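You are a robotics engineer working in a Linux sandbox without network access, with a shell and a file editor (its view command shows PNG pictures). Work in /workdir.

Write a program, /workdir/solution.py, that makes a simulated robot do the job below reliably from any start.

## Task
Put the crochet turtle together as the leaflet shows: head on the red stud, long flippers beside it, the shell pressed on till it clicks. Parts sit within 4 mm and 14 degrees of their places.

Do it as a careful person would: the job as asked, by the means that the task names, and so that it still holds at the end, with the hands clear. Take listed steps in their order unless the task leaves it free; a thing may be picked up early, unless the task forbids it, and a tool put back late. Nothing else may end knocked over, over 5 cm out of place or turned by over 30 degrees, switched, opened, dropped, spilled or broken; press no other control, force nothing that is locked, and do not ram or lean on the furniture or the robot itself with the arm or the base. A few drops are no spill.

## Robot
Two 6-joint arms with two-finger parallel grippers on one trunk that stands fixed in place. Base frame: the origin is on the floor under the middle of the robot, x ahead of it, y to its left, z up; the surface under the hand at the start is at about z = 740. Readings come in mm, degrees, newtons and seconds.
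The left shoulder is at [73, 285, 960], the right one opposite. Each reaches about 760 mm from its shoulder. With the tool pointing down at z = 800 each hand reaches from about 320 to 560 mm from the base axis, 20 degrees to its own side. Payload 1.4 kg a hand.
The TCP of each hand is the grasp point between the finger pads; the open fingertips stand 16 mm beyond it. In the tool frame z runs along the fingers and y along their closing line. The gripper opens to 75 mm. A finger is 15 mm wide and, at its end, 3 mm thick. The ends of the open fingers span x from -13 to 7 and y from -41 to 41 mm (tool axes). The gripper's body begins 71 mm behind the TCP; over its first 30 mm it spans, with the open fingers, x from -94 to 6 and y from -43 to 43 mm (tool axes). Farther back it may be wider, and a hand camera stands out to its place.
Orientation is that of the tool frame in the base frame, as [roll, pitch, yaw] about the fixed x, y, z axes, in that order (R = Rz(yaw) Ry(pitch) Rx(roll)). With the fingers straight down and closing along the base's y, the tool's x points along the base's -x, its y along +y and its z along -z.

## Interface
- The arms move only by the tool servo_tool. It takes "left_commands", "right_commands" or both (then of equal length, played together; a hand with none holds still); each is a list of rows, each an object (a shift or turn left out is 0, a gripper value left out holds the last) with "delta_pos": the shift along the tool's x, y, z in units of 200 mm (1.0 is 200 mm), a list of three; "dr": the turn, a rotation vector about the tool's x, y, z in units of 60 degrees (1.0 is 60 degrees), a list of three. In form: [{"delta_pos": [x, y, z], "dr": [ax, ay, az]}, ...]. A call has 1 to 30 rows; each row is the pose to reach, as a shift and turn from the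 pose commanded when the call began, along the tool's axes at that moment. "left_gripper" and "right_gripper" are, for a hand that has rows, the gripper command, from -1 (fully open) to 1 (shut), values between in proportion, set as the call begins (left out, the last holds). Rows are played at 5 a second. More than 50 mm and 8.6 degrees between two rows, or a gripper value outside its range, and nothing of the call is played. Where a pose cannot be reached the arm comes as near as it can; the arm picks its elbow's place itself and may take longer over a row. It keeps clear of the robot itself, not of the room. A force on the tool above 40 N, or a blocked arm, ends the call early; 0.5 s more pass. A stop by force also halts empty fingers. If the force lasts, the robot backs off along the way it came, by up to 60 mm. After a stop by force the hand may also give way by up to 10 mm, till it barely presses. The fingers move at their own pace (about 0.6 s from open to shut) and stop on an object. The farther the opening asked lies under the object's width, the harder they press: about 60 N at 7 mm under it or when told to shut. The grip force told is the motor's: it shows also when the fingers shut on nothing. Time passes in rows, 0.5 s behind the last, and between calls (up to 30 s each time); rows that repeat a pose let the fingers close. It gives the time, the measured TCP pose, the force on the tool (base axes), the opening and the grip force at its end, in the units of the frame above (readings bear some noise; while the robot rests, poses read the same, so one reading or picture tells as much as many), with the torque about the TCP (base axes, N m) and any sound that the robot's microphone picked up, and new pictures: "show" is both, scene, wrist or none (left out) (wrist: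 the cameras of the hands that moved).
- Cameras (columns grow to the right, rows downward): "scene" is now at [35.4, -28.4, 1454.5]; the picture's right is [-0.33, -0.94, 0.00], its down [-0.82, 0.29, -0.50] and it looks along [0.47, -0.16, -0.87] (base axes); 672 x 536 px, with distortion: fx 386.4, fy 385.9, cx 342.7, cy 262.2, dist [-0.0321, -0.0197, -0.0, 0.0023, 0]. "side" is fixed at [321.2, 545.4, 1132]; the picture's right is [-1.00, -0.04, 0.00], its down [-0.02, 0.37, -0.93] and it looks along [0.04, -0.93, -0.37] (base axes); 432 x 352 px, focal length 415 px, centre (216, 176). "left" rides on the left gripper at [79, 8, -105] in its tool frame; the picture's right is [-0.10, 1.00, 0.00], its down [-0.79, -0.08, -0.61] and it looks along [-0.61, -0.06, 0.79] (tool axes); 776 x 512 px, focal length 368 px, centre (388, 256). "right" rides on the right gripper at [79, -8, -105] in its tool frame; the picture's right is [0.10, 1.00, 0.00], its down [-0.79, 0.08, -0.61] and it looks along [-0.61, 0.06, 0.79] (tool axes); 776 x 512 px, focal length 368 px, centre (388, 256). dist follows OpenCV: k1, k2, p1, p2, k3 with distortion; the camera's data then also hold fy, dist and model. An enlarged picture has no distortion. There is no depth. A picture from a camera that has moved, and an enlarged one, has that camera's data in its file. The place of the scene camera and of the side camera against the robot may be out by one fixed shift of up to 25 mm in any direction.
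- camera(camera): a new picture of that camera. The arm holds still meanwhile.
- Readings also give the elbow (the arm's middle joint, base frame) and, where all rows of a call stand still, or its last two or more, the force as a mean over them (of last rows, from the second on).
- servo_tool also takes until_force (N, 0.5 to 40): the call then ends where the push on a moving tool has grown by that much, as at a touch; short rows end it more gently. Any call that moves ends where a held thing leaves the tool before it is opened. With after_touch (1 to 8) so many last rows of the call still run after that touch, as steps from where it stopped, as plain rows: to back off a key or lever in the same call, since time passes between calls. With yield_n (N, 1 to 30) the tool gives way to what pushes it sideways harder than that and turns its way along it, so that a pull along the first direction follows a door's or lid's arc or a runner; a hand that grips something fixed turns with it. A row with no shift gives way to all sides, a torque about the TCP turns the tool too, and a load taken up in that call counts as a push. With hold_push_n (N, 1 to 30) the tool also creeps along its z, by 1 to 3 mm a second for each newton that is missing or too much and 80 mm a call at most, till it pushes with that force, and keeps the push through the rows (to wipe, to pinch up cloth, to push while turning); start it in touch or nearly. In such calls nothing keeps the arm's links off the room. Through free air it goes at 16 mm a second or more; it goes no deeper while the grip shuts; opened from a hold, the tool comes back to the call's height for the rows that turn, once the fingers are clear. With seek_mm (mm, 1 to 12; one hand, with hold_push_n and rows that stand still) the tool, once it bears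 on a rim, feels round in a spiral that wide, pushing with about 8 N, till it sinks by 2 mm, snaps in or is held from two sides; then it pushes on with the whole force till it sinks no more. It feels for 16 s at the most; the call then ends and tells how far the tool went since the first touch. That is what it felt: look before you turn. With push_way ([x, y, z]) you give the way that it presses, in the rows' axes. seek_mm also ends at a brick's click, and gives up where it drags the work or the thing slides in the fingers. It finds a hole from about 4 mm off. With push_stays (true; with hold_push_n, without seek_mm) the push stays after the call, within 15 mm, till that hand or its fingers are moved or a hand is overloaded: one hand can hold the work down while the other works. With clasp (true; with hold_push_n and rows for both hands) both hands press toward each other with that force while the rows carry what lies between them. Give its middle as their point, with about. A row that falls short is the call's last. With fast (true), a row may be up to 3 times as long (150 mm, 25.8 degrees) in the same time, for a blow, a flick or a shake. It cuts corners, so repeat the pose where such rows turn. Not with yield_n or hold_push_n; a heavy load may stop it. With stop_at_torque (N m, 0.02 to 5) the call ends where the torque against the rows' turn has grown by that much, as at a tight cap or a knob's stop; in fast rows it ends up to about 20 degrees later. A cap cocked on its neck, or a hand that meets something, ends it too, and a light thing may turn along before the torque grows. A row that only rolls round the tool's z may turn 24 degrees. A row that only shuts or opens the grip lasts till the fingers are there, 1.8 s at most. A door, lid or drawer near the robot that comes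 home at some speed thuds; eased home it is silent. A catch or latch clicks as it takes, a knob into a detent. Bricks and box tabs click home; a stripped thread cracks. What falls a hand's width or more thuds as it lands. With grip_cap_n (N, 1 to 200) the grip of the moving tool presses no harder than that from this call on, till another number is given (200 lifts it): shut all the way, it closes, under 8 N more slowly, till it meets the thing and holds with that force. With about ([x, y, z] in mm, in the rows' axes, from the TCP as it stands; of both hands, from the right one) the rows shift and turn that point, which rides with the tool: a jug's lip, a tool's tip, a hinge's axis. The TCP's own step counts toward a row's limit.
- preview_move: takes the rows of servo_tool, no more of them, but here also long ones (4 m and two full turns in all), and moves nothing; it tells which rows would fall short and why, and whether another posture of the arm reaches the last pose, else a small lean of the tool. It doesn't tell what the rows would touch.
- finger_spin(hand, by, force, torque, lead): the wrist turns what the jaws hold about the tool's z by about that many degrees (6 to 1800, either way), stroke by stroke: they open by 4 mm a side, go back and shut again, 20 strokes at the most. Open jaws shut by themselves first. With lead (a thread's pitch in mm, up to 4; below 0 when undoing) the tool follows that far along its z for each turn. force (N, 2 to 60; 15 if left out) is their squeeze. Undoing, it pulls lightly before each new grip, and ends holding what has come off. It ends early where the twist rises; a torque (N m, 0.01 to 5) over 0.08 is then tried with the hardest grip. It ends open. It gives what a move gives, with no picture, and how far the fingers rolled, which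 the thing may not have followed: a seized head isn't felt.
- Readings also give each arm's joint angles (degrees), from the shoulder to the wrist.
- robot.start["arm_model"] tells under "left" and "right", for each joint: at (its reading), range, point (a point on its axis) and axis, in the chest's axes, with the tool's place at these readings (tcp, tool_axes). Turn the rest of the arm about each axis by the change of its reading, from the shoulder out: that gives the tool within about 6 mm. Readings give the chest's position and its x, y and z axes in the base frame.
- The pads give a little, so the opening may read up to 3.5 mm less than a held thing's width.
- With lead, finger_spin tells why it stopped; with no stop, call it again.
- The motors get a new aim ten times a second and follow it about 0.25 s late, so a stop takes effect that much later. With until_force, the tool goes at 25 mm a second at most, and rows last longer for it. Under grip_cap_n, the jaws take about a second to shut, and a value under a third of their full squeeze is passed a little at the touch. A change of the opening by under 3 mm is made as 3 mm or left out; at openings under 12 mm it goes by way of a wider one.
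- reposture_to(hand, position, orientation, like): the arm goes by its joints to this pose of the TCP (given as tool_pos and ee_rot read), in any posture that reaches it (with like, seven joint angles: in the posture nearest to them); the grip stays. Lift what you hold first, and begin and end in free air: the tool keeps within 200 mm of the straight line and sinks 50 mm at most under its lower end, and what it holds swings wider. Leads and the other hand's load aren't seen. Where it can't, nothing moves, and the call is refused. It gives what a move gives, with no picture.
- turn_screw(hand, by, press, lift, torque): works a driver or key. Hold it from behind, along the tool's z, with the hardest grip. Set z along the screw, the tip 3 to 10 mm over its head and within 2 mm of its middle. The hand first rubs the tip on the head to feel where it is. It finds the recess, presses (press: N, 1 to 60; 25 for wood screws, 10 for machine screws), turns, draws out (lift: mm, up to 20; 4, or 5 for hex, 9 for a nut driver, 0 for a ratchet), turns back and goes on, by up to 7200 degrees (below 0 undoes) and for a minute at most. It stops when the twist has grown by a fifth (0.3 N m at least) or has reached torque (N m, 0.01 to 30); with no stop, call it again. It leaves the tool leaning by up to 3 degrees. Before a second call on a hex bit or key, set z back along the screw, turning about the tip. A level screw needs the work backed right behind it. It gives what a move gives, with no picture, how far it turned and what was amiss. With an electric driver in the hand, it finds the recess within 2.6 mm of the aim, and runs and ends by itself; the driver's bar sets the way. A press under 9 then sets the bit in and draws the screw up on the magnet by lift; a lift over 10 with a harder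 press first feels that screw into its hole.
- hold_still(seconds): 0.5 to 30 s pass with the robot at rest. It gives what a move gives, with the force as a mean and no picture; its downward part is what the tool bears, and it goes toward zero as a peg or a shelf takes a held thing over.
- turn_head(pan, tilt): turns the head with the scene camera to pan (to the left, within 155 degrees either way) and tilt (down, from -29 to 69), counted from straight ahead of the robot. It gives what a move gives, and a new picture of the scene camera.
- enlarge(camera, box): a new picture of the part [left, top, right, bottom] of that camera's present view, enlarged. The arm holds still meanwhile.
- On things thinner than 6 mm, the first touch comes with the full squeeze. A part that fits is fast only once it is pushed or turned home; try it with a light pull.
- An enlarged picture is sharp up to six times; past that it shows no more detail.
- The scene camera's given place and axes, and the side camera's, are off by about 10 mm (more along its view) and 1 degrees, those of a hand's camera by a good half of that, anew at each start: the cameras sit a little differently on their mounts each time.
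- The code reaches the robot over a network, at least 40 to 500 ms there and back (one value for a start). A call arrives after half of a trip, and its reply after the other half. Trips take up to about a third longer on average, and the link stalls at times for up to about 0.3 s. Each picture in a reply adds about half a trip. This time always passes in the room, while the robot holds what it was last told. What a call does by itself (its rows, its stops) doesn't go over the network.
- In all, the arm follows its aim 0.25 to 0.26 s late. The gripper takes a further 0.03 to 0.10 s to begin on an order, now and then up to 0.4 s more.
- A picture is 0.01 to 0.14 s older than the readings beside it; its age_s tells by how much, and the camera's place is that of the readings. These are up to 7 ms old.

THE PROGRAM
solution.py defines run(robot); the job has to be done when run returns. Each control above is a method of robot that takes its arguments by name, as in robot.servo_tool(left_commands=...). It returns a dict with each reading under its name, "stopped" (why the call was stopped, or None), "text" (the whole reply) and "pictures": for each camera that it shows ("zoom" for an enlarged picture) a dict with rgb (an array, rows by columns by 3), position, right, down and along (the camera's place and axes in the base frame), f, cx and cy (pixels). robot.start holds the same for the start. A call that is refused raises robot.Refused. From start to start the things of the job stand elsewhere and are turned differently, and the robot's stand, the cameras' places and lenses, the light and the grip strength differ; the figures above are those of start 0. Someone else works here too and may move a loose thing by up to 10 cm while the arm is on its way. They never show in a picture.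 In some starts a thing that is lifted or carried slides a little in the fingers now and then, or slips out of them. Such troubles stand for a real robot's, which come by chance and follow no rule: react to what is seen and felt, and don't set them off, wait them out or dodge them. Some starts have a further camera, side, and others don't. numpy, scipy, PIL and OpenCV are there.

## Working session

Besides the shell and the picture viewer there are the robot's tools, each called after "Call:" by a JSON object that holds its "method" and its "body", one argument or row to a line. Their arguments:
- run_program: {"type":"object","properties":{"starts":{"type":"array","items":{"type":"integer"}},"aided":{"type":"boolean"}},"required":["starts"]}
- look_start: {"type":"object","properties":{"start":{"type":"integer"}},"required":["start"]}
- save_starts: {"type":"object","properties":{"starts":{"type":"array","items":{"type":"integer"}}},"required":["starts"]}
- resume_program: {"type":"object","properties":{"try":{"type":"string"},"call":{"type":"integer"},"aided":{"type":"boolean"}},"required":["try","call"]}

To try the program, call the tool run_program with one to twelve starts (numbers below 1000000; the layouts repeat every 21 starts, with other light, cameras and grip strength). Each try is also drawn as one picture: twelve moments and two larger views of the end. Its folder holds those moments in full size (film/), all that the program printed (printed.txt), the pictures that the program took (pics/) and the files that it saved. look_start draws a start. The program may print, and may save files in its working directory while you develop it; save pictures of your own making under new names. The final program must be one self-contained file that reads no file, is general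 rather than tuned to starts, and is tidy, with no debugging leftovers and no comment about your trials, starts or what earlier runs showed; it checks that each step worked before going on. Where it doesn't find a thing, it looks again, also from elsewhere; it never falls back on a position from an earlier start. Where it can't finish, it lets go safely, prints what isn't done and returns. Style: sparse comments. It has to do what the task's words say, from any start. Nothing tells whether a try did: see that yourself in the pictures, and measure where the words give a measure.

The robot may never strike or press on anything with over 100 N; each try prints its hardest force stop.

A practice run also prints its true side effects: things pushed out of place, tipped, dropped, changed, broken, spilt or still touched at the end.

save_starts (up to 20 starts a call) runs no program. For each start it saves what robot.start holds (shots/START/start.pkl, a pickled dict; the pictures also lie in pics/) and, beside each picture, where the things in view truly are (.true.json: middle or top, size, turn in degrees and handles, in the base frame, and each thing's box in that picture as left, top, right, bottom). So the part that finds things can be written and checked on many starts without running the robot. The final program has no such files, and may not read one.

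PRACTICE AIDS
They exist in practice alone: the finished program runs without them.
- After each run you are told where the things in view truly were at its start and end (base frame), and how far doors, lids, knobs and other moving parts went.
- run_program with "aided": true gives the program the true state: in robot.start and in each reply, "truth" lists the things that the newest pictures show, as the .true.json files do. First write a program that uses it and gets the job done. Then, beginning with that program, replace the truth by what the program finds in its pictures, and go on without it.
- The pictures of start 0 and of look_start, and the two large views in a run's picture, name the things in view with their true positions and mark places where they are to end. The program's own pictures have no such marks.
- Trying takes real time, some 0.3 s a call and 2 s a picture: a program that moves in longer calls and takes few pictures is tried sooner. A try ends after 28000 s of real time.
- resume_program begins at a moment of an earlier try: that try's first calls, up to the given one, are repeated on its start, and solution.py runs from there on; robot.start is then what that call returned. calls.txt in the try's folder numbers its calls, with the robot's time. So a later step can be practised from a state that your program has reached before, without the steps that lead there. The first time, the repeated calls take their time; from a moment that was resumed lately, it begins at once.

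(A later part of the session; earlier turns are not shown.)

```bash
cd /workdir; cat src/f_job.py
```

```text
# The job

EYELET = np.array([0, 0, 14.0])
STUD_TOUCH, PIN_TOUCH = 11.5, 35
PANS = (-10, -30, 12)
# How far one sighting can be trusted: x, y, z, tilt about x and y, yaw.
NOISE = dict(belly=(1, 1, 1, 0.4, 0.4, 0.5), shell=(1, 1, 1, 1.5, 1.5, 500))
LOOSE = (20, 20, 20, 12, 12, 20)


def region(kind, T, margin):
    points = np.concatenate(MODELS[kind].corners)
    low, high = points.min(0), points.max(0)
    return apply(T, bar(low[0] - margin, high[0] + margin, high[1] + margin, 0, high[2]))


def upright(T, point):
    """The level pose that keeps a point of T in its place."""
    return frame(rot([0, 0, yaw_of(T)]), apply(T, point)) @ shift(*-np.asarray(point))


def strayed(kind, off):
    """How far a limb's middle has moved sideways when it is off its place by a pose."""
    return abs(apply(off, Part(kind, np.eye(4)).middle())[1])


def askew(part):
    """Poses in which a part may have come to rest after a fall."""
    if part.kind == "shell":
        tilts = [(0, 0), (18, 0), (-18, 0), (0, 18), (0, -18)]
        return [level(part.pose) @ shift(z=z) @ turn(x, y) for z in (15, 30) for x, y in tilts]
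    middle = np.array([GRIPS[part.kind][0], 0, 10])
    tilts = [(0, 0, 12), (0, 14, 5), (0, -14, 5), (40, 0, 3), (-40, 0, 3)]
    return [level(part.pose) @ shift(*middle + [0, 0, z]) @ turn(x, y) @ shift(*-middle) for x, y, z in tilts]


class Job:
    def __init__(self, robot):
        self.robot = robot
        self.hands = [Hand(robot, "left"), Hand(robot, "right")]
        self.table = self.anchor = self.drift = self.last_belly = self.pan = self.whole = None
        self.filled, self.redone, self.failures = [], set(), Counter()
        self.troubles, self.ready, self.closed = 0, False, False

    # Looking

    def scene_views(self, pan):
        if pan != self.pan:
            self.whole = self.robot.turn_head(pan=pan, tilt=60)["pictures"]["scene"]
            self.pan = pan
        back, fix = inv(told_pose(self.whole)), np.eye(4) if self.anchor is None else self.anchor
        tiles = [apply(back @ shift(y=y), bar(200, 680, 270, TABLE, TABLE)) for y in (-370, 150)]
        pictures = [zoom(self.robot, "scene", self.whole, tile) for tile in tiles]
        return [View(picture, fix @ told_pose(picture)) for picture in pictures]

    def hand_views(self, hand):
        """A picture of the table from above, taken past the fingers."""
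        self.travel(hand, shift(330, 0.55 * hand.base[1], 1030) @ turn(y=-10) @ DOWN)
        view = hand.look(apply(hand.pose @ hand.mount, [(-500, -500, 100), (500, 500, 100)]))
        view.size[1] = view.project(hand.pose, (6, 0, FINGERTIP))[0][1] - 30
        self.park(hand)
        return [view]

    def survey(self):
        """Finds the parts, looking from other places as long as some are missing."""
        pans = np.roll(PANS, -(self.troubles // 2)).tolist()
        table = self.table = Table(self.scene_views(pans[0]), self.filled, self.last_belly)
        for place in pans[1:] + self.hands[::-1]:
            if table.complete():
                break
            debug('LOOK AGAIN', [p.kind for p in table.parts()])  # DEBUG
            table.add(self.hand_views(place) if place in self.hands else self.scene_views(place))
        debug('survey', [(p.kind, p.pose[:2, 3].round().tolist(), round(yaw_of(p.pose))) for p in table.parts(*table.seated.values())], list(table.seated))  # DEBUG
        if not table.belly:
            raise Trouble("the belly wasn't found")
        self.last_belly = level(table.belly.pose)

    def anchor_scene(self):
        """Finds how far the head camera is off, from the belly as a hand sees it."""
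        belly = self.table.belly
        hand = min(self.hands, key=lambda hand: norm(hand.base - belly.pose[:3, 3]))
        way = (belly.pose[:3, 3] - hand.base)[:2]
        spot = hand.base[:2] + way * np.clip(norm(way) - 60, 220, 420) / norm(way)
        self.travel(hand, flat(*spot, np.degrees(np.arctan2(way[1], way[0])), 870) @ DOWN)
        self.sight(hand, belly, 55)
        self.park(hand)
        table = Table(self.scene_views(self.pan), [])
        if table.belly:
            seen, _ = table.match("belly", table.belly.pose, (20, 20, 30, 1, 1, 20))
            if norm((belly.pose - seen)[:3, 3]) < 50:
                self.anchor = shift(*(belly.pose - seen)[:3, 3])
                debug('anchor', self.anchor[:3, 3])  # DEBUG

    def sight(self, hand, part, span=0):
        """Updates a part's pose from the hand's camera; it may be a span away."""
        view = hand.look(region(part.kind, part.pose, 10 + 0.8 * span))
        others = [hand.fingers()]
        if part is self.table.belly:
            others += [(limb.model, limb_at(part.pose, seat).pose) for seat, limb in self.table.seated.items()]
        T, score = view.search(part.model, part.pose, span, others)
        if span and part is not self.table.belly:
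            for guess in askew(part):
                if score > 0.55:
                    break
                T, score = max((T, score), view.search(part.model, guess, span, others, LOOSE), key=by_score)
        debug(' sight', hand.name, part.kind, round(score, 2), six(inv(part.pose) @ T), 'z %.1f tilt %.1f' % (T[2, 3] - TABLE, tilt_of(T)))  # DEBUG
        if score < 0.35:
            raise Trouble(f"the {part.name} isn't where it was seen")
        if part.kind == "shell":
            T = T @ turn(z=yaw_of(part.pose) - yaw_of(T))
        part.pose = hand.learn(part.kind, T, NOISE.get(part.kind, (1, 1, 2, 2, 2, 1)))

    def register(self, sighted, surveyed):
        """Shifts the other parts as a hand's sighting has shifted this one, and corrects the head camera."""
        self.drift = shift(*(sighted.pose - surveyed)[:2, 3])
        self.anchor = shift(*0.25 * self.drift[:2, 3]) @ self.anchor
        for part in self.table.parts(sighted):
            part.pose = self.drift @ part.pose

    def find_load(self, hand, view, others=()):
        """Updates how the load lies in the fingers, where it may have slid or swung."""
        load, others = hand.load, [hand.fingers(), *others]
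        spin = 1 if load.kind == "shell" else 5
        T, score = view.fit(load.model, hand.pose @ hand.held, (4, 2.5, 1.5, 0.8), (4, 4, 4, 5, 5, spin), others)
        for swing, x, z in product((0, 12, -12, 25, -25), (0, 8, -8), (0, 8)):
            if score > 0.7 * hand.clarity:
                break
            guess = hand.pose @ shift(x, 0, z) @ turn(y=swing) @ hand.held
            T, score = max((T, score), view.fit(load.model, guess, (7, 4, 2.5, 1.5, 0.8), (9, 9, 9, 9, 9, spin), others),
                           key=by_score)
        slid = six(inv(hand.pose @ hand.held @ shift(z=14)) @ T @ shift(z=14))  # DEBUG
        debug('   SLID' if norm(slid[:3]) > 3 or norm(slid[3:]) > 4 else '   load', round(score, 2), slid, hand.opening)  # DEBUG
        if score < 0.28:
            raise Trouble(f"the {load.name} wasn't seen in the fingers")
        hand.held, hand.clarity = inv(hand.pose) @ T, (hand.clarity + score) / 2
        return load.model, T

    def check_load(self, hand):
        self.find_load(hand, hand.look(region(hand.load.kind, hand.pose @ hand.held, 12)))

    # Moving

    def travel(self, hand, goal, opening=None):
        """Goes to a pose by the lowest way that keeps clear of everything."""
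        points = hand_outline(opening or hand.opening)
        if hand.load:
            points = np.r_[points, apply(hand.held, hand.load.skirt())]
        obstacles = self.table.parts(hand.load)

        def raised(T, height):
            return T @ shift(z=max(0, TABLE + height - apply(T, points)[:, 2].min()) / T[2, 2])

        routes = []
        for height, detour in product((25, 40, 55, 78, 110), (False, True)):
            a, b = raised(hand.pose, height), raised(goal, height)
            route = [a, hand.drawn_in(a), hand.drawn_in(b), b] if detour else [a, b]
            rows = np.array(hand.path(route, 15))
            swept = hand.outline(rows, points)
            room, spare = self.table.room(swept), hand.spare(rows)
            clear = min(gap(swept, obstacles).min() - 14, room.min() - min(8, room[0] - 2, room[-1] - 2),
                        5 * (spare.min() - min(0, spare[0], spare[-1])))
            routes.append((route, min(clear, 0)))
            if clear >= 0:
                break
        route, clear = max(routes, key=by_score)
        debug(' travel', hand.name, len(routes), round(clear, 1), round(hand.spare(goal)))  # DEBUG
        if clear < -12 and goal is not hand.rest:
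            raise Trouble(f"no clear way for the {hand.name} hand was found")
        if norm((route[0] - hand.pose)[:3, 3]) > 5:
            hand.go(route[0], pace=12)
        hand.go(*route[1:], goal, pace=22 if hand.load else 32, opening=opening)

    def park(self, hand):
        if norm((hand.pose - hand.rest)[:3, 3]) > 40:
            if self.table:
                self.travel(hand, hand.rest, opening=75)
            else:
                hand.go(hand.rest, opening=75)

    def fetch(self, hand, part, grasp):
        def target(back=0):
            return upright(part.pose, grasp.pose[:3, 3]) @ grasp.pose @ shift(z=-back)

        hand.calibration.forget(part.kind)
        on_top = gap(part.middle()[None], self.table.parts(part)) < (50 if part.kind == "shell" else 5)
        self.travel(hand, shift(z=30 * on_top) @ target(STAND_OFF), max(grasp.opening, 55))
        surveyed = part.pose
        self.sight(hand, part, 30 if self.troubles < 2 else 50)
        self.register(part, part.pose if on_top else surveyed)
        hand.nudge(target(30), pace=10, opening=grasp.opening)
        self.sight(hand, part)
        hand.settle(target(28), within=(2, 5), tries=2)
        hand.nudge(target(3), pace=6)
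        hand.settle(target(), within=(1.2, 1), tries=4)
        debug(' at grasp', six(inv(target()) @ hand.pose), hand.force)  # DEBUG
        if norm((target() - hand.pose)[:3, 3]) > 5:
            raise Trouble(f"the fingers didn't get round the {part.name}")
        hand.grip(0, 7, grip_cap_n=200 if part.kind in ("belly", "shell") else 45)
        debug(' gripped', hand.opening, six(inv(target()) @ hand.pose))  # DEBUG
        if not -8 < hand.opening - grasp.width < 6:
            raise Trouble(f"the grip on the {part.name} failed")
        for each in self.hands:
            each.calibration.forget(part.kind)
        hand.load, hand.held, hand.clarity = part, inv(hand.pose) @ part.pose, 0.65
        hand.origin, hand.taken_at, hand.clicked = part.pose, hand.pose, False
        hand.nudge(hand.pose @ shift(z=-25), pace=7)
        self.check_load(hand)

    def let_go(self, hand):
        """Opens the fingers and backs away from what they held."""
        load = hand.load
        load.pose = hand.pose @ hand.held
        hand.grip(GRIPS[load.kind][1] + 15, 3, grip_cap_n=200)
        hand.load = None
        hand.nudge(hand.pose @ shift(z=-45), pace=9)

    def set_down(self, hand, goal):
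        def target(height=0):
            return shift(z=height) @ goal @ inv(hand.held)

        self.travel(hand, target(22))
        self.check_load(hand)
        hand.nudge(target(3), pace=6)
        hand.settle(target(-1), within=(3, 1.5), tries=2)
        debug(' set down', six(inv(goal) @ hand.pose @ hand.held), hand.force)  # DEBUG
        if (hand.pose - target())[2, 3] > 7:
            raise Trouble(f"the {hand.load.name} didn't get down to the table")
        self.let_go(hand)

    # Fitting

    def thread(self, hand, place, point, touch, see):
        """Lowers the load till the hole at a point of it slips over a stud or pin that it meets at a height.

        place(height) is the load's pose above its seat. see() refreshes the belly's pose and the load's.
        Steering a load that rests on the stud would drag the belly, so it is lifted for another try.
        """
        def miss():
            return apply(hand.pose @ hand.held, point) - apply(place(0), point)

        def hover(height):
            return shift(*probe) @ place(touch + height) @ inv(hand.held), apply(hand.held, point)

        for attempt in range(8):
            probe = (attempt > 2) * apply(turn(z=137 * attempt), (1, 0, 0))
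            hand.nudge(*hover(10), pace=6)
            for _ in range(3):
                hand.settle(*hover(7.5), (0.9, 2))
                see()
                if norm((miss() - probe)[:2]) < 1.5:
                    break
            lead = hand.lead
            for _ in range(14):
                x, y, z = miss() - probe
                down = 0.5 if touch < z < touch + 6 and np.hypot(x, y) > 1 else 2.8
                hand.creep((-np.clip(x, -2, 2), -np.clip(y, -2, 2), -down))
                see()
                debug('   step', miss(), hand.lead - lead, hand.force)  # DEBUG
                depth = touch - miss()[2]
                if depth > 4.3 and norm(miss()[:2]) < 5:
                    return miss
                if norm((hand.lead - lead) / (5, 5, 9.5)) > (1 if -1.5 < depth < 2.5 else 1.5):
                    break
            debug(' MISSED')  # DEBUG
            hand.creep(lead - hand.lead + (0, 0, 15))
        raise Trouble(f"the {hand.load.name} didn't slip into its place")

    def fit_limb(self, hand, seat):
        table, belly, limb = self.table, self.table.belly, hand.load

        def place(height):
            return belly.pose @ seat_pose(seat[1]) @ shift(z=height)

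        def see(span=0):
            view = hand.look(np.r_[apply(place(0), bar(-60, 25, 62 + span / 2, 5, 20)),
                                   region(limb.kind, hand.pose @ hand.held, 4)])
            others = [(MODELS[at[0]], limb_at(belly.pose, at).pose) for at in table.seated]
            others.append(self.find_load(hand, view, others + [(belly.model, belly.pose)]))
            B, score = view.search(belly.model, belly.pose, span, others + [hand.fingers()])
            debug('  see %.2f' % score, 'eye', six(inv(B @ seat_pose(seat[1]) @ shift(z=14)) @ others[-1][1] @ shift(z=14)), 'belly', six(inv(belly.pose) @ B))  # DEBUG
            if score < 0.35:
                raise Trouble("the belly isn't where it was seen")
            belly.pose = hand.learn("belly", B, NOISE["belly"]) if span else B

        self.travel(hand, place(34) @ inv(hand.held))
        see(30 if self.troubles < 2 else 50)
        miss = self.thread(hand, place, EYELET, STUD_TOUCH, see)
        hand.creep((0, 0, -max(miss()[2], 1)), pace=3)
        self.let_go(hand)
        table.seated[seat] = limb
        table.loose.remove(limb)
        if seat not in self.inspect(hand, [seat]):
            raise Trouble(f"the {limb.name} doesn't sit in its place")
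        self.filled.append(seat)

    def inspect(self, hand, seats):
        """Measures limbs against the belly; returns how far those that sit on their studs are off their places."""
        belly, found = self.table.belly, {}
        limbs = {seat: limb_at(belly.pose, seat) for seat in self.table.seated}
        view = hand.look(np.concatenate([region("belly", belly.pose, 10)] +
                                        [region(seat[0], limbs[seat].pose, 8) for seat in seats]))
        others = [hand.fingers()] + [(limb.model, limb.pose) for limb in limbs.values()]
        B, score = view.search(belly.model, belly.pose, 10, others)
        if score < 0.35:
            raise Trouble("the belly isn't where it was seen")
        for seat in seats:
            place = limb_at(B, seat)
            T, limb_score = view.fit(place.model, place.pose, (6, 4, 2.5, 1.5, 0.9), (3, 3, 3, 3, 3, 8),
                                     [hand.fingers(), (belly.model, B)])
            off = inv(place.pose) @ T
            debug(' inspect', seat, '%.2f %.2f' % (score, limb_score), six(shift(z=-14) @ off @ shift(z=14)))  # DEBUG
            if limb_score > 0.3 and norm(apply(off, EYELET) - EYELET) < 5 and norm(rotvec(off)) < 12:
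                found[seat] = off
        belly.pose = hand.learn("belly", B, NOISE["belly"])
        return found

    def check_limbs(self, hand):
        """Checks all limbs before the shell covers them; returns them as one model in the belly's frame."""
        offs = self.inspect(hand, SEATS)
        crooked = {seat for seat, off in offs.items() if strayed(seat[0], off) > 3.6} - self.redone
        self.redone |= crooked
        self.filled = [seat for seat in offs if seat not in crooked]
        if self.filled != SEATS:
            raise Trouble("not all the limbs sit in their places")
        return Model([(TINT_NAMES[tint], apply(seat_pose(angle) @ off, corners)) for (kind, angle), off in offs.items()
                      for tint, corners in zip(MODELS[kind].tints, MODELS[kind].corners)])

    def fit_shell(self, move):
        """The shell hides the belly from the hand's camera, so the limbs serve as marks."""
        hand, shell, belly = move.hand, move.part, self.table.belly

        def place(height):
            return flat(*belly.pose[:2, 3], yaw_of(move.goal), belly.pose[2, 3] + height)

        def see(span=0):
            view = hand.look(apply(belly.pose, lathe([(125, 0)])))
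            others = [hand.fingers(), self.find_load(hand, view)]
            B, score = view.search(marks, belly.pose, span, others, (10, 10, 1, 0.3, 0.3, 3))
            debug('  shell %.2f' % score, 'belly', six(inv(belly.pose) @ B), 'rel', six(inv(B) @ others[1][1]))  # DEBUG
            if score < 0.3:
                raise Trouble("the limbs weren't seen round the shell")
            belly.pose = B

        self.travel(hand, place(60) @ move.grasp.pose)
        surveyed = belly.pose
        self.sight(hand, belly, 30 if self.troubles < 2 else 50)
        self.register(belly, surveyed)
        hand.nudge(place(42) @ move.grasp.pose, pace=8)
        marks, sighted = self.check_limbs(hand), belly.pose
        self.fetch(hand, shell, move.grasp)
        belly.pose = sighted
        self.travel(hand, place(58) @ inv(hand.held))
        see(15)
        lead = hand.lead
        self.press(hand, self.thread(hand, place, np.zeros(3), PIN_TOUCH, see))
        hand.creep((lead - hand.lead) * (0, 0, 1), pace=12)
        if not hand.clicked:
            raise Trouble("the shell didn't click")
        self.let_go(hand)
        view = hand.look(apply(belly.pose, lathe([(125, 0)])))
        T, shell_score = view.search(shell.model, place(RIM_TOP), 10, [hand.fingers()])
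        B, score = view.search(marks, belly.pose, 10, [hand.fingers(), (shell.model, T)])
        off = shift(z=-RIM_TOP) @ inv(B) @ T
        debug(' closed %.2f %.2f' % (shell_score, score), six(inv(B) @ T))  # DEBUG
        if min(score, shell_score) > 0.4 and (norm(off[:3, 3]) > 6 or tilt_of(off) > 8):
            raise Trouble("the shell doesn't sit on the belly")
        self.closed = True

    def press(self, hand, miss):
        """Presses the shell down till it clicks or the push has grown too hard."""
        for _ in range(30):
            if hand.clicked or hand.force[2] > 36:
                break
            guided = miss()[2] > RIM_TOP + 3
            try:
                hand.creep([*-0.7 * miss()[:2] * guided, -4 if guided else -6])
            except Trouble:
                if not hand.clicked:
                    raise
            debug('  press', miss(), hand.force, hand.clicked)  # DEBUG

    # The whole

    def unload(self, hand):
        """Puts a load back where it came from."""
        hand.grip(0, 4)
        if hand.opening < 4:
            hand.load = None
            return
        try:
            self.set_down(hand, hand.origin)
        except Trouble:
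            if hand.load:
                self.travel(hand, shift(z=30) @ hand.taken_at)
                hand.go(shift(z=4) @ hand.taken_at, pace=5)
                self.let_go(hand)

    def recover(self, hand):
        """Frees a hand of its load and parks it."""
        for attempt in range(4):
            try:
                if hand.load and attempt < 2:
                    self.unload(hand)
                elif hand.load:
                    self.let_go(hand)
                elif hand.pose[2, 3] < TABLE + 70:
                    hand.grip(max(hand.opening, 45), 3, grip_cap_n=200)
                    hand.nudge(hand.pose @ shift(z=-45), pace=9)
                return self.park(hand)
            except (Trouble, self.robot.Refused) as trouble:
                print("Trouble:", trouble)

    def prepare(self):
        for hand in self.hands:
            self.park(hand)
        for hand in self.hands:
            if not hand.calibrate():
                hand.go(hand.drawn_in(hand.rest))
                hand.calibrate()
                self.park(hand)
        self.ready = True

    def step(self):
        """Looks at the table and makes one move."""
        if not self.ready:
            self.prepare()
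        self.survey()
        if self.anchor is None:
            return self.anchor_scene()
        move = Planner(self.table, self.hands, self.failures).next_move()
        debug('MOVE', move.hand.name, move.grasp.key, move.goal[:2, 3], round(yaw_of(move.goal)), move.seat)  # DEBUG
        self.filled = [seat for seat, limb in self.table.seated.items() if limb is not move.part]
        self.failures[move.hand.name, move.grasp.key] += 1
        if move.seat == "shell":
            self.fit_shell(move)
        else:
            self.fetch(move.hand, move.part, move.grasp)
            if move.seat:
                self.fit_limb(move.hand, move.seat)
                self.troubles = 0
            else:
                self.set_down(move.hand, self.drift @ move.goal)
        self.failures = Counter({(name, key): count for (name, key), count in self.failures.items()
                                 if key[0] != move.part.kind})
        self.park(move.hand)

    def work(self):
        for _ in range(60):
            try:
                self.step()
            except (Trouble, self.robot.Refused) as trouble:
                print("Trouble:", trouble)
                self.troubles += 1
                for hand in self.hands:
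                    self.recover(hand)
            if self.closed:
                return print("The turtle is finished.")
            if self.troubles > 6:
                break
        print("Not fitted:", ", ".join([NAMES[seat[0]] for seat in SEATS if seat not in self.filled] + ["shell"]))


def run(robot):
    Job(robot).work()
```

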